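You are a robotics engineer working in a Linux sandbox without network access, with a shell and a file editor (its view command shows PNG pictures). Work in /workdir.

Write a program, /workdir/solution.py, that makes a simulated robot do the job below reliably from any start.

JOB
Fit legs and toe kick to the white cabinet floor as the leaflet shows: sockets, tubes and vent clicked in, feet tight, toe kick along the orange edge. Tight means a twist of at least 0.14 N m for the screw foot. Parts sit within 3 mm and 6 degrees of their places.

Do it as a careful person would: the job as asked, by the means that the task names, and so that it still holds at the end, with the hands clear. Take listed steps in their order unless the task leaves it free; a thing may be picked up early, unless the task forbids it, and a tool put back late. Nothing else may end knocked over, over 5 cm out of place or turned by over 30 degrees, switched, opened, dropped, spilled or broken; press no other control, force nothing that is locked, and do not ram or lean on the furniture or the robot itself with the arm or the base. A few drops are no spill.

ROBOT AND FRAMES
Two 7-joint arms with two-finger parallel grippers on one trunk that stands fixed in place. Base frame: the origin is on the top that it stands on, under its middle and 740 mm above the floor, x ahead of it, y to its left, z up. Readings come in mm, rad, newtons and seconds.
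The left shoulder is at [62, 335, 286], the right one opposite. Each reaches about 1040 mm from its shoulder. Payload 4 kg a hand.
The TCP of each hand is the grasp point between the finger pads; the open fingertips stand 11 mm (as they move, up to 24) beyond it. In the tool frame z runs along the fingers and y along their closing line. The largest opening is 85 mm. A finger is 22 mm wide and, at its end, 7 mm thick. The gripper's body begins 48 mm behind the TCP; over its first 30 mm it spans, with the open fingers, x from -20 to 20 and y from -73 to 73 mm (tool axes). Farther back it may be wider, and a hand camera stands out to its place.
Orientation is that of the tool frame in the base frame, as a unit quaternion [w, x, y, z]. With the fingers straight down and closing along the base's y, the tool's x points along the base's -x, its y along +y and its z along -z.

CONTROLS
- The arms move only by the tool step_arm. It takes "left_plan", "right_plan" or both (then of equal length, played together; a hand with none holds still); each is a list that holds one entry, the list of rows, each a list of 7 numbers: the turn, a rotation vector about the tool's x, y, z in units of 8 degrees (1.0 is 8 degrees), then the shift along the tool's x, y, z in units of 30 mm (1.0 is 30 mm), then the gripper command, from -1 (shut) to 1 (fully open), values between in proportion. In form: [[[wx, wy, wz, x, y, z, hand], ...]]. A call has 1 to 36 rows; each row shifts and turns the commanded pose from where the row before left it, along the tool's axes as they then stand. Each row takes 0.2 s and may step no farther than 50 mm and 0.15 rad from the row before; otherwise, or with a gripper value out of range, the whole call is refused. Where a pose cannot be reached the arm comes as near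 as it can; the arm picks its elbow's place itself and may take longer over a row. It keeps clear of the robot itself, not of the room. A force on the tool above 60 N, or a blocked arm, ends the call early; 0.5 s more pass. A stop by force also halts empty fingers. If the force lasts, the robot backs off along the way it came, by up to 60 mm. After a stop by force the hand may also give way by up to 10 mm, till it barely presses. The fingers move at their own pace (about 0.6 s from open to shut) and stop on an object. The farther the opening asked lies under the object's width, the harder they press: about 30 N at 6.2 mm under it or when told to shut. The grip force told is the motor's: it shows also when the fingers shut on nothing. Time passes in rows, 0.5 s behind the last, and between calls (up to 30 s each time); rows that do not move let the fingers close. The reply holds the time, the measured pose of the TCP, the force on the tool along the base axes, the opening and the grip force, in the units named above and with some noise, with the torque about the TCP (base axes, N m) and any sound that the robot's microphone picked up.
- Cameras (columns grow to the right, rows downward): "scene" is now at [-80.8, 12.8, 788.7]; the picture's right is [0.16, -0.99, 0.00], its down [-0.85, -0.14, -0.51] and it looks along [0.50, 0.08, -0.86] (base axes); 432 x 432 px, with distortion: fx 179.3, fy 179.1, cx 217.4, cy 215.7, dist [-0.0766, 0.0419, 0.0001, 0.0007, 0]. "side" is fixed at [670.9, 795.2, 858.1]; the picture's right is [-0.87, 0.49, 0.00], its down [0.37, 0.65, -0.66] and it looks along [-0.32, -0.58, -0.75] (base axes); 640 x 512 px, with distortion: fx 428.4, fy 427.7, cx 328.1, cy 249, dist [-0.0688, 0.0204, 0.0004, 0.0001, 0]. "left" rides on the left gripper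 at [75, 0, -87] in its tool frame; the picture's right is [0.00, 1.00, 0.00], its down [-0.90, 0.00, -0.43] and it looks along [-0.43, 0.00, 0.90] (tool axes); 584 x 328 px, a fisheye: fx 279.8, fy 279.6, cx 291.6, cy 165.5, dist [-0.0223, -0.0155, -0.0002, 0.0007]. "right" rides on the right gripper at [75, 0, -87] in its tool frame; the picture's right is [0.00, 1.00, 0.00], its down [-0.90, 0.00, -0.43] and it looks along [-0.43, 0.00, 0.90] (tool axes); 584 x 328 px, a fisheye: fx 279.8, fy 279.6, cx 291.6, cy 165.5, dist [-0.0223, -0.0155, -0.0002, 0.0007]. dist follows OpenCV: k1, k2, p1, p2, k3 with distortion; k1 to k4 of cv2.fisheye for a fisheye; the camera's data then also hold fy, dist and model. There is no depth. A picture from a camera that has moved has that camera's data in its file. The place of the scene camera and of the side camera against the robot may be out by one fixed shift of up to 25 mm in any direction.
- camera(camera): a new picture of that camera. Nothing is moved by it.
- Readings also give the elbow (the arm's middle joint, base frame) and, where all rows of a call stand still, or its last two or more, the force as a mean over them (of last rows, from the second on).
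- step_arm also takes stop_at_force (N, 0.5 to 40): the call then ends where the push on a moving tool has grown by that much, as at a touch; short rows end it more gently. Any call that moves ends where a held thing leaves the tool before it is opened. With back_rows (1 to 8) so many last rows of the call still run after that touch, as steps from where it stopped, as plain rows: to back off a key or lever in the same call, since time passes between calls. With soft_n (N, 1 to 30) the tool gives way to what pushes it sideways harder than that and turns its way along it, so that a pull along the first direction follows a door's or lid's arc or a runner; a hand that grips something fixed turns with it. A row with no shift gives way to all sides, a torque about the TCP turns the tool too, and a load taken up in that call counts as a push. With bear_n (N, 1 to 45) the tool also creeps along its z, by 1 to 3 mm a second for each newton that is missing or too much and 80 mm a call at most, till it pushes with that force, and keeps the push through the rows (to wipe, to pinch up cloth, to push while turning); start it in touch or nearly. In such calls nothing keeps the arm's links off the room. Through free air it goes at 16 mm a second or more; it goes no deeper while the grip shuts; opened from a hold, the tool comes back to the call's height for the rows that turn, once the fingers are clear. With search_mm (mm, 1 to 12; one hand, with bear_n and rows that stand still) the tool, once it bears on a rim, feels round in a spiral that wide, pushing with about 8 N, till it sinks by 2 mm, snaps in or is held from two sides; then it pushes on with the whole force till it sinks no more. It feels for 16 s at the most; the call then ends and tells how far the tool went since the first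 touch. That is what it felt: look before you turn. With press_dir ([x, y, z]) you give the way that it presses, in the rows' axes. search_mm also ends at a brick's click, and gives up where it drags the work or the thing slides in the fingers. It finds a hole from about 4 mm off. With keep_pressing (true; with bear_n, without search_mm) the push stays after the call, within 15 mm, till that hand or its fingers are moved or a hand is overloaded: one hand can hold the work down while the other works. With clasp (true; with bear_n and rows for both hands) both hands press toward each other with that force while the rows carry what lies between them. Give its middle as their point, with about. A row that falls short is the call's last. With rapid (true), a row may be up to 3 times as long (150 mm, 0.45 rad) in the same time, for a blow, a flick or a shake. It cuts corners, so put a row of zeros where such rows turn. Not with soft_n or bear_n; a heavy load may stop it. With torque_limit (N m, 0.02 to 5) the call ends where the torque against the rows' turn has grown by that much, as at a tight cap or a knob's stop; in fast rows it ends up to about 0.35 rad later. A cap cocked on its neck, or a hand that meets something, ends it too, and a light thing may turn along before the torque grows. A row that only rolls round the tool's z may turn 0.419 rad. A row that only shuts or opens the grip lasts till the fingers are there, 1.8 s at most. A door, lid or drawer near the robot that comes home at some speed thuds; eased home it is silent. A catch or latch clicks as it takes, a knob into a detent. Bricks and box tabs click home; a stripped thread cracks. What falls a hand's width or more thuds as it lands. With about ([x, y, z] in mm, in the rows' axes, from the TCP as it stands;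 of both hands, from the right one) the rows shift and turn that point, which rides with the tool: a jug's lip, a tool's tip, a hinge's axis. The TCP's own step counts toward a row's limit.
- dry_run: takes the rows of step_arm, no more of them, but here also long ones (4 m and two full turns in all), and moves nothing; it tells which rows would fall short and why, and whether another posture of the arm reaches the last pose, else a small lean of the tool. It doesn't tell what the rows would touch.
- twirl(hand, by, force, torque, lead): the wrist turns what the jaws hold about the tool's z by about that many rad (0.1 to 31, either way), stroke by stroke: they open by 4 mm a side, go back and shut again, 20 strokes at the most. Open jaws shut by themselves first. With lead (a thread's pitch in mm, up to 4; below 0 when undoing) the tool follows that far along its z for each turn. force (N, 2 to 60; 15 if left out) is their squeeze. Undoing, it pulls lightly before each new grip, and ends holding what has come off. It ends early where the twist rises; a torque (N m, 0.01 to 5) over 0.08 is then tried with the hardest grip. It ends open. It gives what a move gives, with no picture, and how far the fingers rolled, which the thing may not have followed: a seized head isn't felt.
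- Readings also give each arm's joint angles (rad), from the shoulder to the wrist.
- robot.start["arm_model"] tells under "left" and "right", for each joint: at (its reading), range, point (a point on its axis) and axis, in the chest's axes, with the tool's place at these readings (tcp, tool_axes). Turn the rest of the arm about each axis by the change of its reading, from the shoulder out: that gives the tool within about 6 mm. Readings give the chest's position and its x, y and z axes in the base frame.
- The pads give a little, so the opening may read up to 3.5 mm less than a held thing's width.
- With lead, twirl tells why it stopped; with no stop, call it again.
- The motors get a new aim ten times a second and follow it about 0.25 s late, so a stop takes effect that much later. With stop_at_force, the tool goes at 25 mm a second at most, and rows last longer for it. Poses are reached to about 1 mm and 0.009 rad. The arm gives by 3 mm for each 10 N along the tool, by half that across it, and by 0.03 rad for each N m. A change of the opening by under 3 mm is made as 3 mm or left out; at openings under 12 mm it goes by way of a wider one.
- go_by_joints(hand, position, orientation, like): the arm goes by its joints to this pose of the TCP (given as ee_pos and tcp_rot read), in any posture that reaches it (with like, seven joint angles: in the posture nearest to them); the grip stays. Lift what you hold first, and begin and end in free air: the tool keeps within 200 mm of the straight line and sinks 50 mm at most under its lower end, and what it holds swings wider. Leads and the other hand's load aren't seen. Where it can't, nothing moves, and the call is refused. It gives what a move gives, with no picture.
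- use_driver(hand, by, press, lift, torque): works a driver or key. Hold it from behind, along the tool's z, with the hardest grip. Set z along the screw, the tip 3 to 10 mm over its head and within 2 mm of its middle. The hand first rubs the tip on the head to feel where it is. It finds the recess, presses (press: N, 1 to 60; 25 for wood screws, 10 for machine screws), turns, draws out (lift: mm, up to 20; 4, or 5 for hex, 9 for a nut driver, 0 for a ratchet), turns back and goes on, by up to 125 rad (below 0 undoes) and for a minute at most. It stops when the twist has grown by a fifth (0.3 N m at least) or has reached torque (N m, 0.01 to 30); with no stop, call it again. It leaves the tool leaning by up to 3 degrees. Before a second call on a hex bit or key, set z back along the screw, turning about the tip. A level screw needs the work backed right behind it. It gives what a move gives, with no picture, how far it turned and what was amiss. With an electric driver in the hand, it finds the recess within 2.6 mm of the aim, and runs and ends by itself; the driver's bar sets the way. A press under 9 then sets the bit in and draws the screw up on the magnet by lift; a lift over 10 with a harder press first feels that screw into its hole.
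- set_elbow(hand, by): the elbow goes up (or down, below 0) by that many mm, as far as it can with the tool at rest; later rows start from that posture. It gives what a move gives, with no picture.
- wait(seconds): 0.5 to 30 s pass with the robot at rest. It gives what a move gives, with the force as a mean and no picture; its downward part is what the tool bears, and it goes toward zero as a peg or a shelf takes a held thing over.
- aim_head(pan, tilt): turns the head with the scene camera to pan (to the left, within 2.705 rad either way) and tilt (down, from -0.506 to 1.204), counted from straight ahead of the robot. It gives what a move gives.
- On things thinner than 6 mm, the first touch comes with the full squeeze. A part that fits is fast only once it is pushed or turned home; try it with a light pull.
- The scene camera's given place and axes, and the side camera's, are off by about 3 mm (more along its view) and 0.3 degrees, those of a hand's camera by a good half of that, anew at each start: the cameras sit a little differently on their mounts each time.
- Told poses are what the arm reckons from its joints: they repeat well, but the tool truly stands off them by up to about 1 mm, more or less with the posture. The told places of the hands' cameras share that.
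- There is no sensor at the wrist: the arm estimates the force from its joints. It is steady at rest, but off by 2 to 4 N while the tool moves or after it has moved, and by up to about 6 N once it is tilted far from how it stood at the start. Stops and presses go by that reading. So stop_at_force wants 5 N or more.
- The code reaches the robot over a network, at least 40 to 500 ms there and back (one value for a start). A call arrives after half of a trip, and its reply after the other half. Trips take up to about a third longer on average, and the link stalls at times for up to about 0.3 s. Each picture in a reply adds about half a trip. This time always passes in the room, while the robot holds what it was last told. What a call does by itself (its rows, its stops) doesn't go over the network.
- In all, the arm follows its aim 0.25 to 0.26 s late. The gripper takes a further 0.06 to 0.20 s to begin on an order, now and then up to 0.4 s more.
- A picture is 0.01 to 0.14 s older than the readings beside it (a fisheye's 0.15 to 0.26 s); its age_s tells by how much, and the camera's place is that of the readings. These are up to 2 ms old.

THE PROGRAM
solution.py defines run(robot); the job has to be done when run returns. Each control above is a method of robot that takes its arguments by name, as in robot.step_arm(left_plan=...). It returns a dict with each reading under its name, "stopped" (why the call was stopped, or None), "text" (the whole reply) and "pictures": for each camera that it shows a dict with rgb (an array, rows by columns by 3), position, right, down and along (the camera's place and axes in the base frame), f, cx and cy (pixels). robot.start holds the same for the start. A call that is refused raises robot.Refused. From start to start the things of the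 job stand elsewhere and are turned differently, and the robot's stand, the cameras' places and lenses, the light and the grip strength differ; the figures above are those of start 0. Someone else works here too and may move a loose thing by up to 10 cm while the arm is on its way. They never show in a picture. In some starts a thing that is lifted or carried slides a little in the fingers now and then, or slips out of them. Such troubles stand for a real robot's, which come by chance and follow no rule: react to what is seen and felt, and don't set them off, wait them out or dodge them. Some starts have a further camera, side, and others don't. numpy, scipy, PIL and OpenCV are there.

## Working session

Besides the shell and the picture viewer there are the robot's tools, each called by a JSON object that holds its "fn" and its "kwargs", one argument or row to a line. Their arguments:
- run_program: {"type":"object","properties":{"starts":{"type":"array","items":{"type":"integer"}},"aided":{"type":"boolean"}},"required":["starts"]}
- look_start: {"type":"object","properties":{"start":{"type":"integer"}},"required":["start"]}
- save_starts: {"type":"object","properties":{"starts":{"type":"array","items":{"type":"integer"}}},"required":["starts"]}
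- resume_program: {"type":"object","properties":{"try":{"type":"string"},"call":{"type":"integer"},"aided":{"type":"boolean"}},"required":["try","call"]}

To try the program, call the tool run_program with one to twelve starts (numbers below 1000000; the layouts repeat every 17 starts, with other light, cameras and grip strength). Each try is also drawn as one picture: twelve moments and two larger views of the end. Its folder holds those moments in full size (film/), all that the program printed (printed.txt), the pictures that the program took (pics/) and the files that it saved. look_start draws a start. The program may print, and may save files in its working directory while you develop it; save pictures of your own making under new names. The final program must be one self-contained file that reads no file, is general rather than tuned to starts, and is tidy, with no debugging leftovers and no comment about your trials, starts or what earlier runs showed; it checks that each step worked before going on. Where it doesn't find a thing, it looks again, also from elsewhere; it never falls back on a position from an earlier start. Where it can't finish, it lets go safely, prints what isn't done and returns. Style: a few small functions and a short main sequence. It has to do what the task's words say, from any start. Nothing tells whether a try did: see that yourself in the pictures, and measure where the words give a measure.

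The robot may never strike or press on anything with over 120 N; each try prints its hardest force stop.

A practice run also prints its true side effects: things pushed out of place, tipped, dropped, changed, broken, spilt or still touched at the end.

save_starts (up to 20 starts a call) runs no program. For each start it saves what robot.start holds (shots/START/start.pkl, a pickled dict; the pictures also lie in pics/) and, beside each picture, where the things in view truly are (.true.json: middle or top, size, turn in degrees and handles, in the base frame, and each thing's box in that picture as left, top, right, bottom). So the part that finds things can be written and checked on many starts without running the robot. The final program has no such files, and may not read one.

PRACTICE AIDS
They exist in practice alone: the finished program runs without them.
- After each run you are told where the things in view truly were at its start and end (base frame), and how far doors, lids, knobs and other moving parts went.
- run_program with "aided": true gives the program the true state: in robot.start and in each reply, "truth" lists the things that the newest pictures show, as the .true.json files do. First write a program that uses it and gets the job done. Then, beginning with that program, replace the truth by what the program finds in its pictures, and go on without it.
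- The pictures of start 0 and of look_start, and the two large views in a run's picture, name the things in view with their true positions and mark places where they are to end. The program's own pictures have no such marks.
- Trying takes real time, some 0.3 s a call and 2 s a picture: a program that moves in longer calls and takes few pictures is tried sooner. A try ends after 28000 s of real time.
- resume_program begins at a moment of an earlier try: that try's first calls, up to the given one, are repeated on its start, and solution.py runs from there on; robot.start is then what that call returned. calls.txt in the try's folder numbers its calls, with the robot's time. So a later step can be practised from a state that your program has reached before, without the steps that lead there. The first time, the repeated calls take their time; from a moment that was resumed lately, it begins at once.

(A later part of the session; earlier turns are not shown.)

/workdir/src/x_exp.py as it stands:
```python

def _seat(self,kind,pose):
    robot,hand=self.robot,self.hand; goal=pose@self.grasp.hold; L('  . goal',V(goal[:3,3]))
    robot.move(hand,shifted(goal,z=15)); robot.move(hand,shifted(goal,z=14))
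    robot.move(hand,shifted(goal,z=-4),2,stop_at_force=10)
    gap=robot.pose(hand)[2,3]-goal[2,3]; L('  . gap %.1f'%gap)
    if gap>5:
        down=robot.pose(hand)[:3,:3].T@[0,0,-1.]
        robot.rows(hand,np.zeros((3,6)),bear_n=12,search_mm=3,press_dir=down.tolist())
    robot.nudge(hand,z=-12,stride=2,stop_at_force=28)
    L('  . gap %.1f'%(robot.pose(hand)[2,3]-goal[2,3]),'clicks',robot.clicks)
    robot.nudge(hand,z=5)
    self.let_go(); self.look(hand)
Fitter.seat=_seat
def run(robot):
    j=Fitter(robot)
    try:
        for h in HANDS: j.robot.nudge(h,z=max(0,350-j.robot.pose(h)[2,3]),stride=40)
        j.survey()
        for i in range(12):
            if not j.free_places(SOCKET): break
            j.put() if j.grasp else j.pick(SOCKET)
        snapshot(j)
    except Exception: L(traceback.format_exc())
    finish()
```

```bash
cd /workdir && ls runs/012_start0 | tr '\n' ' '; awk 'NR>0' runs/012_start0/log.txt | grep -v -E '^[0-9]+ cam|go_b|state' | cut -c1-230 | head -120
```

```text
calls.txt cams.pk film film.png log.txt pics printed.txt solution.py state_106.pk state_117.pk state_130.pk state_143.pk state_156.pk state_56.pk state_69.pk state_82.pk state_93.pk 1 1 step l (542.5,4.2,350.1) F(1,-1,-1) w85.2  {"left joints allow a turn about the tool's z of": [0.698, -5.934]}
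2 2 step r (385.3,-494.6,350.3) F(0,0,-1) w85.2  {"right joints allow a turn about the tool's z of": [0.524, -5.76]}
  . find cabinet floor 1.28(349,144,10) 0.93(353,117,10) 0.72(343,189,10) 
  . find toe kick 1.13(515,-169,10) 0.86(515,-200,10) 0.84(515,-142,10) 
  . find socket 1.37(135,172,10) 1.31(138,434,10) 1.22(258,415,10) 1.15(161,333,10) 0.71(150,87,10) 0.68(252,-229,10) 
  . find clip 1.26(422,456,10) 1.26(398,645,10) 0.59(313,534,10) 0.50(640,501,10) 
  . find tube 1.60(265,-235,0) 1.39(134,79,0) 1.38(244,-115,0) 1.02(315,-140,0) 0.61(329,-167,0) 0.54(518,-9,0) 
  . find foot 1.36(364,-384,10) 1.31(211,-371,10) 1.23(138,-152,10) 1.13(369,-283,10) 
  . find vent 1.30(566,502,0) 1.00(569,515,10) 0.68(-62,-106,10) 0.65(-64,88,10) 0.52(132,82,0) 0.49(264,-232,0) 
  . take_stock tube(266,-236,16); tube(135,80,16); tube(245,-115,16); sock(136,173,19); foot(364,-385,22); sock(139,435,19); foot(212,-372,22); vent(567,503,10); clip(423,456,14); clip(398,645,14); foot(138,-153,22); sock(259,416,
  . calibrate 8 (351.0,146.9,0.0)(0.0,0.0,7.6) L(0.1,-0.3,0.6)(-0.3,0.2,0.1) R(1.1,0.1,2.6)(-0.1,-0.1,-0.1) 
  . choose 0.6 right socket(135.7,172.6,18.5) yaw0.0 up1.00 T(-1.3,-1.4,-0.5) y-8.0 t0 fit=True w42 toolz(0.00,-0.00,-1.00) hold(0,0,43) 
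58 161 step r (179.6,-603.8,340.1) F(-0,-1,-0) w56.4  {"right joints allow a turn about the tool's z of": [2.094, -3.84]}
  . fit_resting 0.76 d(1.9,1.3,0.0) socket(137.6,173.9,18.5) yaw0.0 up1.00 T(0.6,-0.1,-0.5) y-8.0 t0 
63 173 step r (137.9,173.9,77.5) F(2,-1,1) w56.0  {"right joints allow a turn about the tool's z of": [3.142, -2.443]}
64 176 step r (136.6,174.3,43.5) F(0,-1,-0) w56.0 {'stop_at_force': 12} {"right joints allow a turn about the tool's z of": [2.793, -2.443]}
65 178 step r (136.7,174.4,44.0) F(0,-1,-0) w42.4  {"right joints allow a turn about the tool's z of": [2.793, -2.443]}
66 179 step r (136.8,174.4,55.6) F(1,-1,-1) w42.4  {"right joints allow a turn about the tool's z of": [2.967, -2.443]}
67 181 step r (137.5,174.0,113.2) F(2,-0,-0) w42.4  {"right joints allow a turn about the tool's z of": [3.491, -2.443]}
  . fit_held 0.63 d(1.1,0.4,-1.4)(-0.0,-1.9,0.0) socket(138.1,174.0,89.4) yaw0.0 up1.00 T(0.1,0.0,1.4) y-8.0 t0 
  . peg_turn 0.0 
  . fit_held 0.62 d(0.0,0.0,-0.1)(-0.0,-0.1,0.4) socket(138.1,174.1,89.5) yaw-0.4 up1.00 T(0.1,0.1,1.5) y-8.0 t0 
  . destination socket(276.0,263.0,25.5) yaw7.6 up1.00 final=True q(1.2,0.9,0.0,1.0,-0.0,1.2,1.8) 
  . fit_held 0.48 d(-0.7,-0.3,2.1)(-0.0,0.2,0.6) socket(276.7,262.4,93.3) yaw6.7 up1.00 T(0.7,-0.6,-0.7) y-1.0 t2 
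  . fit_resting 1.00 d(0.4,-0.3,0.0) cabinet floor(351.5,146.6,9.0) yaw7.7 up1.00 T(1.5,-0.4,0.0) y-82.0 t0 
  . goal (275.8,262.9,51.6)
73 189 step r (275.6,262.8,66.0) F(2,-1,-0) w42.4  {"right joints allow a turn about the tool's z of": [5.411, -1.571]}
74 190 step r (275.4,262.9,66.3) F(1,-1,-1) w42.4  {"right joints allow a turn about the tool's z of": [5.411, -1.571]}
75 192 step r (275.5,263.3,62.0) F(0,-1,1) w42.4 {'stop_at_force': 10} {'stopped': "stopped in row 7 (right hand): the force on the tool changed by as much as was asked; the commanded pose now lies on the row's line, as far along 
  . gap 10.4
76 199 step r (267.8,266.6,61.6) F(-0,-3,10) w42.4 {'bear_n': 12, 'search_mm': 3, 'press_dir': [-0.030253591877227284, -0.004429840379883291, 0.9995324390397418]} {"right joints allow a turn about the tool's z of": [5.411, -1.571]
77 201 step r (268.0,267.1,61.6) F(-2,-9,27) w42.4 {'stop_at_force': 28} {"right joints allow a turn about the tool's z of": [5.411, -1.571]}
  . gap 10.0 clicks 0
78 202 step r (268.0,267.1,61.6) F(-1,-6,20) w42.4  {"right joints allow a turn about the tool's z of": [5.411, -1.571]}
79 204 step r (268.1,267.0,61.4) F(1,-1,-1) w56.4  {"right joints allow a turn about the tool's z of": [5.411, -1.571]}
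80 206 step r (267.7,264.9,118.2) F(1,-1,1) w56.4  {"right joints allow a turn about the tool's z of": [5.411, -1.571]}
  . choose 0.6 right socket(161.4,333.0,18.5) yaw0.0 up1.00 T(-0.6,-2.0,-0.5) y75.0 t0 fit=True w42 toolz(-0.26,0.00,-0.97) hold(4,0,45) 
83 210 step r (267.7,265.2,118.4) F(1,-1,2) w56.4  {"right joints allow a turn about the tool's z of": [5.411, -1.571]}
  . fit_resting 0.62 d(1.4,2.2,-0.0) socket(162.8,335.3,18.5) yaw0.0 up1.00 T(0.8,0.3,-0.5) y75.0 t0 
87 224 step r (166.3,335.0,80.1) F(1,-0,-0) w56.4  {"right joints allow a turn about the tool's z of": [1.047, -1.047]}
88 226 step r (166.9,334.6,45.1) F(2,-2,0) w56.4 {'stop_at_force': 12} {"right joints allow a turn about the tool's z of": [1.047, -1.047]}
89 228 step r (167.0,334.7,45.5) F(2,-2,0) w42.8  {"right joints allow a turn about the tool's z of": [1.92, -2.618]}
90 230 step r (167.4,335.4,57.7) F(2,-0,0) w42.8  {"right joints allow a turn about the tool's z of": [1.92, -2.618]}
91 232 step r (167.3,334.8,114.9) F(2,-1,-1) w42.8  {"right joints allow a turn about the tool's z of": [1.92, -2.618]}
  . fit_held 0.57 d(-0.5,0.8,0.1)(0.0,-0.2,0.0) socket(162.5,334.5,87.6) yaw-0.1 up1.00 T(0.5,-0.5,-0.4) y75.0 t1 
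  . peg_turn 74.0 
  . fit_held 0.87 d(-0.0,-0.1,-0.1)(-0.2,0.1,-0.7) socket(162.5,334.5,87.6) yaw74.6 up1.00 T(0.5,-0.5,-0.4) y75.0 t1 
  . destination socket(393.3,278.3,25.5) yaw7.7 up1.00 final=True q(1.0,1.0,0.0,0.9,-0.2,1.1,-2.0) 
  . fit_held 0.71 d(-0.1,-0.4,0.2)(-0.0,-0.8,-0.1) socket(393.6,278.8,95.2) yaw7.8 up1.00 T(0.6,-0.2,0.2) y8.0 t0 
  . fit_resting 0.46 d(-0.5,-0.0,-0.0) cabinet floor(351.0,146.6,9.0) yaw7.7 up1.00 T(1.0,-0.4,0.0) y-82.0 t0 
  . goal (394.3,273.8,52.5)
97 241 step r (394.3,274.0,67.6) F(2,-1,-0) w42.8  {"right joints allow a turn about the tool's z of": [1.222, -5.585]}
98 242 step r (393.8,274.0,66.8) F(1,-2,0) w42.8  {"right joints allow a turn about the tool's z of": [1.222, -5.585]}
99 245 step r (394.4,274.4,57.6) F(1,-0,1) w42.8 {'stop_at_force': 10} {'stopped': "stopped in row 10 (right hand): the force on the tool changed by as much as was asked; the commanded pose now lies on the row's line, as far along
  . gap 5.1
100 256 step r (398.6,271.3,52.5) F(0,1,0) w42.8 {'bear_n': 12, 'search_mm': 3, 'press_dir': [0.24546818958561023, 0.004331579836755861, 0.9693949686880372]} {'stopped': 'stopped in row 3 (right hand): it sank and bears again, or 
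101 258 step r (398.8,271.3,52.4) F(-4,-6,16) w42.8 {'stop_at_force': 28} {"right joints allow a turn about the tool's z of": [1.222, -5.76]}
  . gap -0.1 clicks 1
102 260 step r (398.8,271.3,52.4) F(-2,-3,10) w42.8  {"right joints allow a turn about the tool's z of": [1.222, -5.76]}
103 261 step r (398.8,271.2,52.2) F(0,1,-0) w56.8  {"right joints allow a turn about the tool's z of": [1.222, -5.76]}
104 263 step r (397.8,271.1,115.7) F(1,-0,-0) w56.8  {"right joints allow a turn about the tool's z of": [1.222, -5.76]}
  . choose 0.4 right socket(259.0,415.5,18.5) yaw0.0 up1.00 T(2.0,-0.5,-0.5) y129.0 t0 fit=True w42 toolz(-0.07,0.25,-0.97) hold(1,-4,45) 
107 267 step r (397.8,270.8,115.4) F(1,-0,-0) w56.8  {"right joints allow a turn about the tool's z of": [1.222, -5.76]}
  . fit_resting 0.74 d(-1.9,-0.3,0.0) socket(257.1,415.2,18.5) yaw0.0 up1.00 T(0.1,-0.8,-0.5) y129.0 t0 
111 273 step r (257.4,411.8,80.9) F(0,-1,1) w56.8  {"right joints allow a turn about the tool's z of": [0.524, -5.76]}
112 275 step r (258.6,410.6,43.3) F(0,-0,-0) w56.8 {'stop_at_force': 12} {"right joints allow a turn about the tool's z of": [0.698, -5.76]}
113 277 step r (258.8,410.9,45.0) F(-0,-1,1) w42.4  {"right joints allow a turn about the tool's z of": [0.698, -5.76]}
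114 278 step r (258.9,411.1,56.8) F(1,-0,-1) w42.4  {"right joints allow a turn about the tool's z of": [0.698, -5.76]}
115 280 step r (258.1,410.5,114.6) F(1,-0,-2) w42.4  {"right joints allow a turn about the tool's z of": [0.524, -5.76]}
  . fit_held 0.68 d(-0.4,-1.1,-0.0)(0.0,-1.1,0.0) socket(257.5,416.2,88.5) yaw0.2 up1.00 T(0.5,0.2,0.5) y129.0 t0 
  . peg_turn 40.0 
  . fit_held 0.74 d(0.0,0.1,-0.0)(0.2,0.1,0.9) socket(257.5,416.1,88.5) yaw39.3 up1.00 T(0.5,0.1,0.5) y129.0 t0 
  . destination socket(426.3,30.7,25.5) yaw7.7 up1.00 final=True q(0.7,0.6,0.1,1.8,-0.3,0.6,-2.3) 
  . fit_held 0.61 d(0.1,0.5,-0.3)(0.1,-0.7,0.5) socket(426.0,31.3,95.9) yaw7.3 up1.00 T(-0.0,0.3,0.9) y98.0 t1 
  . fit_resting 0.91 d(1.3,-1.7,0.0) cabinet floor(352.3,144.9,9.0) yaw6.3 up1.00 T(0.3,-0.1,0.0) y-84.0 t0 
  . goal (423.3,22.7,51.6)
121 291 step r (423.0,21.7,65.8) F(0,0,0) w42.4  {"right joints allow a turn about the tool's z of": [1.396, -6.283]}
122 292 step r (423.1,23.3,66.4) F(0,1,-0) w42.4  {"right joints allow a turn about the tool's z of": [1.396, -6.283]}
123 294 step r (423.4,23.0,61.9) F(0,0,-0) w42.4 {'stop_at_force': 10} {'stopped': "stopped in row 6 (right hand): the force on the tool changed by as much as was asked; the commanded pose now lies on the row's line, as far along 
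  . gap 10.3
124 311 step r (419.9,21.9,52.4) F(1,-2,0) w42.4 {'bear_n': 12, 'search_mm': 3, 'press_dir': [0.23651601059882565, -0.0044764357903126495, 0.9716172797213065]} {'stopped': 'stopped in row 3 (right hand): it sank and bears again, o
125 313 step r (420.1,21.7,52.2) F(-5,-7,23) w42.4 {'stop_at_force': 28} {"right joints allow a turn about the tool's z of": [1.396, -6.283]}
  . gap 0.6 clicks 2
126 314 step r (420.1,21.7,52.2) F(-3,-4,13) w42.4  {"right joints allow a turn about the tool's z of": [1.396, -6.283]}
127 316 step r (420.2,21.7,52.2) F(1,-1,-0) w56.4  {"right joints allow a turn about the tool's z of": [1.396, -6.283]}
128 318 step r (417.8,22.3,115.7) F(1,0,0) w56.4  {"right joints allow a turn about the tool's z of": [1.396, -6.283]}
  . choose 1.7 left socket(138.7,434.9,18.5) yaw0.0 up1.00 T(2.7,-0.1,-0.5) y111.0 t0 fit=True w42 toolz(-0.25,-0.43,-0.87) hold(5,8,46) 
133 329 step l (179.9,603.9,340.2) F(1,0,-1) w56.4  {"left joints allow a turn about the tool's z of": [3.665, -2.269]}
  . fit_resting 0.66 d(-2.5,-1.1,-0.0) socket(136.2,433.8,18.5) yaw0.0 up1.00 T(0.2,-1.2,-0.5) y111.0 t0 
137 335 step l (140.3,441.4,81.0) F(2,1,1) w56.4  {"left joints allow a turn about the tool's z of": [5.061, -4.887]}
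138 338 step l (140.3,441.4,44.9) F(2,0,-0) w56.4 {'stop_at_force': 12} {"left joints allow a turn about the tool's z of": [4.887, -4.887]}
139 340 step l (140.4,441.7,45.9) F(1,0,3) w42.8  {"left joints allow a turn about the tool's z of": [4.887, -4.887]}
140 341 step l (140.6,441.5,57.3) F(2,1,-1) w42.8  {"left joints allow a turn about the tool's z of": [4.887, -4.887]}
141 343 step l (140.4,442.0,116.3) F(1,1,-2) w42.8  {"left joints allow a turn about the tool's z of": [5.061, -4.712]}
  . fit_held 0.48 d(0.2,0.7,-0.6)(0.0,0.7,0.0) socket(136.9,434.3,88.7) yaw0.2 up1.00 T(0.9,-0.7,0.7) y110.0 t0 
  . peg_turn 18.0 
  . fit_held 0.73 d(-0.1,0.1,-0.0)(-0.0,-0.3,-0.0) socket(136.9,434.1,88.8) yaw18.2 up1.00 T(0.9,-0.9,0.8) y110.0 t0 
  . destination socket(307.5,14.2,25.5) yaw6.3 up1.00 final=True q(0.5,0.5,0.1,2.0,-0.7,0.9,-0.8) 
  . fit_held 0.58 d(-2.0,-0.4,3.8)(-0.1,1.6,-0.1) socket(305.6,12.4,92.8) yaw6.6 up1.00 T(-1.4,-1.6,-2.2) y98.0 t1 
  . fit_resting 0.83 d(-2.9,-0.7,-0.0) cabinet floor(349.4,144.2,9.0) yaw6.3 up1.00 T(0.4,0.2,0.0) y-84.0 t0 
  . goal (312.1,23.0,54.6)
147 354 step l (311.3,23.2,70.1) F(-1,1,0) w42.8  {"left joints allow a turn about the tool's z of": [5.585, -2.618]}
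148 355 step l (312.4,23.1,68.6) F(-1,1,0) w42.8  {"left joints allow a turn about the tool's z of": [5.585, -2.793]}
149 357 step l (312.3,22.5,63.4) F(-1,1,1) w42.8 {'stop_at_force': 10} {'stopped': "stopped in row 6 (left hand): the force on the tool changed by as much as was asked; the commanded pose now lies on the row's line, as far along a
  . gap 8.8
150 363 step l (312.5,22.2,56.7) F(-0,1,0) w42.8 {'bear_n': 12, 'search_mm': 3, 'press_dir': [0.5327727834936189, -0.007864748701697066, 0.8462217835155988]} {'stopped': 'stopped in row 3 (left hand): it sank and bears again, or i
151 365 step l (312.2,21.7,53.1) F(-2,4,21) w42.8 {'stop_at_force': 28} {"left joints allow a turn about the tool's z of": [5.411, -2.793]}
  . gap -1.5 clicks 2
152 366 step l (312.2,21.7,53.1) F(-1,2,10) w42.8  {"left joints allow a turn about the tool's z of": [5.411, -2.793]}
153 368 step l (312.1,21.7,53.0) F(-0,0,0) w56.8  {"left joints allow a turn about the tool's z of": [5.411, -2.793]}
154 370 step l (312.9,21.6,120.0) F(1,1,-2) w56.8  {"left joints allow a turn about the tool's z of": [5.585, -2.618]}
```

```bash
cd /workdir; ls; wc -l src/*; cat mk.sh; cat src/a_geom.py src/b_parts.py
```

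```text
__pycache__
core.py
dev.py
ex0.py
kin0.py
lib0.py
mk.sh
mv0.py
pics
runs
sheet.py
shots
solution.py
src
start0
t_cal.py
t_dim.py
t_find.py
t_mask.py
t_plan.py
truth.py
v
  164 src/a_geom.py
  102 src/b_parts.py
  207 src/c_arm.py
  233 src/d_vision.py
  153 src/e_find.py
   90 src/f_plan.py
  345 src/g_job.py
   25 src/x_exp.py
   71 src/x_log.py
   32 src/x_survey.py
 1422 total
#!/bin/bash
# mk.sh [state file]: dev build
cd /workdir; cat src/[a-h]_*.py src/x_log.py > solution.py
if [ -n "$1" ]; then echo "BLOB='$(base64 -w0 $1)'" >> solution.py; else echo "BLOB=None" >> solution.py; fi
cat src/x_exp.py >> solution.py; python3 -m py_compile solution.py
"""Fit sockets, clips, tubes, feet, toe kick and vent to the cabinet floor.

Lengths are in mm, poses are 4x4 matrices in the base frame, and angles given to frame() are in degrees.
"""
from collections import namedtuple
from dataclasses import dataclass, field
from functools import cached_property, lru_cache
from itertools import product

import cv2
import numpy as np
from numpy.linalg import inv, norm
from scipy.spatial.transform import Rotation

HANDS = ("left", "right")


class Trouble(Exception):
    """A step did not work out."""


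# ---------------------------------------------------------------- frames

def frame(x=0.0, y=0.0, z=0.0, yaw=0.0, pitch=0.0, roll=0.0):
    pose = np.eye(4)
    pose[:3, :3] = Rotation.from_euler("ZYX", [yaw, pitch, roll], degrees=True).as_matrix()
    pose[:3, 3] = x, y, z
    return pose


def apply(pose, points):
    """Carry points (n, 3) by one pose or by a stack of poses."""
    return points @ pose[..., :3, :3].swapaxes(-1, -2) + pose[..., None, :3, 3]


def shifted(pose, x=0.0, y=0.0, z=0.0):
    moved = pose.copy()
    moved[..., :3, 3] += x, y, z
    return moved


def turn_of(pose):
    return Rotation.from_matrix(pose[..., :3, :3]).as_rotvec()


def unit(vectors):
    return vectors / np.maximum(norm(vectors, axis=-1, keepdims=True), 1e-9)


def lattice(*axes):
    return np.stack(np.meshgrid(*axes, indexing="ij"), -1)


# ---------------------------------------------------------------- solids

HOLLOW, DARK, LIGHT, METAL, WHITE, ROBOT = range(1, 7)


class Box(namedtuple("Box", "low high shade")):
    def edges(self, spacing, eye=None):
        """Points along the edges, and the edges' directions."""
        points, ways = [], []
        for axis in range(3):
            ticks = [[a, b] for a, b in zip(self.low, self.high)]
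            count = int(np.ceil((self.high[axis] - self.low[axis]) / spacing))
            ticks[axis] = np.linspace(*ticks[axis], 2 * count + 1)[1::2]
            points.append(lattice(*ticks).reshape(-1, 3))
            ways.append(np.tile(np.eye(3)[axis], (4 * count, 1)))
        return np.vstack(points), np.vstack(ways)

    def skin(self, spacing):
        ticks = [np.linspace(a, b, int(np.ceil((b - a) / spacing)) + 1) for a, b in zip(self.low, self.high)]
        points = lattice(*ticks).reshape(-1, 3)
        return points[((points == self.low) | (points == self.high)).any(1)]

    def moved(self, pose):
        """The box at a pose that keeps its faces square to the axes."""
        return Box(*np.sort(apply(pose, np.array([self.low, self.high])), axis=0), self.shade)

    def entry(self, eye, rays):
        """How far each ray goes before it meets the box."""
        a, b = (self.low - eye) / rays, (self.high - eye) / rays
        near, far = np.minimum(a, b).max(-1), np.maximum(a, b).min(-1)
        return np.where((near < far) & (far > 0), near, np.inf)


class Round(namedtuple("Round", "radius bore low high shade x y", defaults=(0.0, 0.0))):
    """A cylinder along z; hollow if the radius of its bore is above zero."""

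    def edges(self, spacing, eye=None):
        """Points along the rims and the two outlines seen from the eye, and their directions."""
        points, ways = [], []
        for radius, z in product({self.radius, self.bore} - {0}, (self.low, self.high)):
            angles = np.linspace(0, 2 * np.pi, max(12, int(2 * np.pi * radius / spacing)), endpoint=False)
            points.append(np.c_[radius * np.cos(angles), radius * np.sin(angles), 0 * angles + z])
            ways.append(np.c_[-np.sin(angles), np.cos(angles), 0 * angles])
        if eye is not None:
            x, y = eye[0] - self.x, eye[1] - self.y
            half = np.arccos(min(1.0, self.radius / (np.hypot(x, y) + 1e-9)))
            heights = np.arange(self.low + spacing / 2, self.high, spacing)
            for angle in np.arctan2(y, x) + np.array([-half, half]):
                points.append(lattice([self.radius * np.cos(angle)], [self.radius * np.sin(angle)], heights)[0, 0])
                ways.append(np.tile([0.0, 0.0, 1.0], (len(heights), 1)))
        return np.vstack(points) + [self.x, self.y, 0], np.vstack(ways)

    def skin(self, spacing):
        angles = np.linspace(0, 2 * np.pi, 4 * int(np.ceil(1.6 * self.radius / spacing)), endpoint=False)
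        heights = np.linspace(self.low, self.high, int(np.ceil((self.high - self.low) / spacing)) + 1)
        angles, heights = lattice(angles, heights).reshape(-1, 2).T
        return np.c_[self.x + self.radius * np.cos(angles), self.y + self.radius * np.sin(angles), heights]

    def moved(self, pose):
        """The cylinder at a pose that keeps it upright."""
        x, y, z = apply(pose, np.array([[self.x, self.y, 0]]))[0]
        return self._replace(low=self.low + z, high=self.high + z, x=x, y=y)

    def entry(self, eye, rays):
        """How far each ray goes before it meets the cylinder."""
        offset, flat = eye[:2] - (self.x, self.y), rays[..., :2]
        square = (flat ** 2).sum(-1)
        middle = -(flat @ offset) / square
        miss = offset @ offset - middle ** 2 * square
        outer, inner = (np.sqrt(np.maximum(r * r - miss, 0) / square) for r in (self.radius, self.bore))
        a, b = (self.low - eye[2]) / rays[..., 2], (self.high - eye[2]) / rays[..., 2]
        near, far = np.maximum(np.minimum(a, b), middle - outer), np.minimum(np.maximum(a, b), middle + outer)
        near = np.where(abs(near - middle) < inner, middle + inner, near)
        return np.where((near < far) & (far > 0), near, np.inf)


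def box(xs, ys, zs, shade):
    return Box(*np.sort(np.array([xs, ys, zs], float)).T, shade)


# ---------------------------------------------------------------- the gripper

def tip_reach(width):
    """How far the fingertips stand beyond the TCP at this opening."""
    return 24 - 13 * (min(width, 85) / 85) ** 2.7


def finger_solids(width):
    tip, half = tip_reach(width), width / 2
    solids = []
    for side in (-1, 1):
        solids += [box((-11, 11), (side * half, side * (half + 7.5)), (tip - 38, tip), ROBOT),
                   box((-13, 13), (side * (half + 5), side * (half + 15)), (tip - 50, tip - 18), ROBOT),
                   box((-19, 19), (side * half, side * (half + 31)), (-50, tip - 42), ROBOT)]
    return solids


BODY = [box((-20, 20), (-73, 73), (-100, -48), ROBOT), box((-58, 66), (-40, 40), (-125, -79), ROBOT),
        box((64, 101), (-28, 28), (-118, -80), ROBOT), box((-46, 82), (-46, 46), (-185, -125), ROBOT)]


def grown(solid, margin):
    return Box(solid.low - margin, solid.high + margin, solid.shade)


@lru_cache(None)
def gripper_points(width, margin=0.0):
    """Points on the gripper in the tool frame; the body always has some room round it."""
    fingers = [grown(solid, margin).skin(6 if i % 3 == 0 else 14) for i, solid in enumerate(finger_solids(width))]
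    return np.vstack(fingers + [grown(solid, 5 + margin).skin(24) for solid in BODY])


# ---------------------------------------------------------------- the parts

@dataclass(eq=False)
class Kind:
    """A sort of part, drawn as it stands when fitted, with z up and its lowest point at z = 0."""
    name: str
    solids: list
    leans: list                                 # (pitch, roll, whether it is unusual) of each way that it can rest
    symmetry: int = 1                           # equal looks in a full turn about z; 0 for a round part
    pinches: list = field(default_factory=list)

    @cached_property
    def points(self):
        return np.vstack([solid.skin(5) for solid in self.solids])

    @cached_property
    def middle(self):
        return (self.points.min(0) + self.points.max(0)) / 2

    @cached_property
    def rests(self):
        """Its resting poses on the plane z = 0, with its middle over the origin."""
        rests = [frame(pitch=pitch, roll=roll) @ frame(*-self.middle) for pitch, roll, _ in self.leans]
        return [shifted(rest, z=-apply(rest, self.points)[:, 2].min()) for rest in rests]

    def yaws(self, rest, step):
        """The headings that look different in this resting pose."""
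        if abs(rest[2, 2]) < 0.99:
            return np.arange(0, 360, step)
        return np.arange(0, 360 / self.symmetry, step) if self.symmetry else [0]

    @cached_property
    def grasps(self):
        """Tool poses in the part's frame, with the width and cost of each; only the part's looks tell them apart."""
        found = []
        for (origin, width, cost), tilt, side in product(self.pinches, range(-180, 180, 15), (0, 180)):
            if side and not self.symmetry:
                continue
            solids = finger_solids(width + 1.5) + BODY
            for depth in (9, 6.5, 4, 1.5):
                pose = origin @ frame(yaw=side) @ frame(pitch=tilt) @ frame(z=depth - tip_reach(width))
                points = apply(inv(pose), self.points)
                if not any(((points > s.low - [1, 0, 1]) & (points < s.high + [1, 0, 1])).all(1).any() for s in solids):
                    found.append((pose, width, cost + (9 - depth) / 12))
        return tuple(map(np.array, zip(*found)))

    def cast(self, eye, rays):
        """The depth and shade that rays from the eye meet, all in the part's frame."""
        depths = np.array([solid.entry(eye, rays + 1e-9) for solid in self.solids])
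        depth = depths.min(0)
        return depth, np.where(depth < np.inf, np.array([solid.shade for solid in self.solids])[depths.argmin(0)], 0)


@dataclass(eq=False)
class Thing:
    kind: Kind
    pose: np.ndarray

    @property
    def middle(self):
        return apply(self.pose, self.kind.middle[None])[0]


Pinch = namedtuple("Pinch", "pose width cost")      # origin between the pads, y along their closing line; cost of its use


def pinch(z, width, cost=0.0, y=0.0, yaw=0.0, roll=0.0):
    return Pinch(frame(0, y, z, yaw) @ frame(pitch=180) @ frame(roll=roll), width, cost)


SIGNS = list(product((-1, 1), repeat=2))
LEGS = [(59.0 * x, 125.0 * y) for x, y in SIGNS]    # the cabinet floor's x runs from its orange edge to its back
PEGS = [(13.5 * x, 13.5 * y) for x, y in SIGNS]
PANEL_TOP = 18.0

PANEL = Kind("cabinet floor", [box((-113, 113), (-180, 180), (0, PANEL_TOP), WHITE)]
             + [Round(3.7, 0, 17, PANEL_TOP + 0.01, HOLLOW, x + a, y + b) for x, y in LEGS for a, b in PEGS],
             [(0, 0, 0)], 2)
PANEL_FACE = box((-113, 113), (-180, 180), (PANEL_TOP, PANEL_TOP), WHITE).skin(30)
SOCKET = Kind("socket", [Round(24.9, 0, 11, 19.5, DARK), Round(21.2, 17.3, 19.5, 37, DARK),
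                         Round(17.3, 0, 19.5, 36.9, HOLLOW)] + [Round(3.1, 0, 0, 11, DARK, *peg) for peg in PEGS],
              [(0, 0, 0), (102, 0, 1), (53, 0, 1), (180, 0, 1)], 0, [pinch(30, 42), pinch(15.5, 49, 2)])
CLIP = Kind("clip", [Round(29.3, 25, 0, 13.8, LIGHT), box((28.6, 31.4), (-13, 13), (0, 28), LIGHT),
                     box((31.4, 45.5), (-13, 13), (0, 3.7), LIGHT), box((45.5, 48.3), (-13, 13), (0, 22), LIGHT),
                     box((47.2, 50.4), (-13, 13), (22, 28), LIGHT)],
            [(0, 0, 0), (194, 0, 1), (20, 90, 1), (20, -90, 1)], 1,
            [pinch(9, 58.5, abs(yaw) / 150, yaw=yaw) for yaw in range(-45, 46, 15)])
TUBE = Kind("tube", [Round(15.4, 0, 0, 63, DARK), Round(15.7, 11.5, 63, 75, LIGHT), Round(11.5, 0, 63, 74.9, HOLLOW)],
            [(0, 0, 0), (90, 0, 0), (180, 0, 1)], 0,
            [pinch(46, 31), pinch(58, 31, 0.3), pinch(68, 31, 0.8), pinch(30, 31, 0.5), pinch(9, 31, 1.2)])
FOOT = Kind("foot", [Round(9.2, 0, 0, 32, DARK), Round(25.3, 0, 32, 42.5, DARK), Round(19.3, 0, 42.5, 43.4, LIGHT)],
            [(0, 0, 0), (63, 0, 1), (90, 0, 1), (180, 0, 1)], 0, [pinch(37.5, 50.5)])
BOARD = Kind("toe kick", [box((-6, 6), (-175, 175), (0, 50), DARK)]
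             + [box((-6, 6), (54.5 * y, 175 * y), (50, 88), DARK) for y in (-1, 1)], [(0, 0, 0)], 2,
             [pinch(38, 12, yaw=90)])
VENT = Kind("vent", [box((-6, 6), (-54.5, 54.5), (0, 36), METAL)]
            + [box((6 * x, 9.5 * x), (48.5 * y, 60.5 * y), (0, 38), METAL) for x, y in SIGNS],
            [(0, 0, 0), (90, 0, 0), (0, 90, 1), (180, 0, 1)], 2,
            [pinch(22, 12, abs(y) / 30, y, 90) for y in (-30, 0, 30)]
            + [pinch(18, 36, 0.3, y, 90, 90) for y in (-30, 0, 30)])
```

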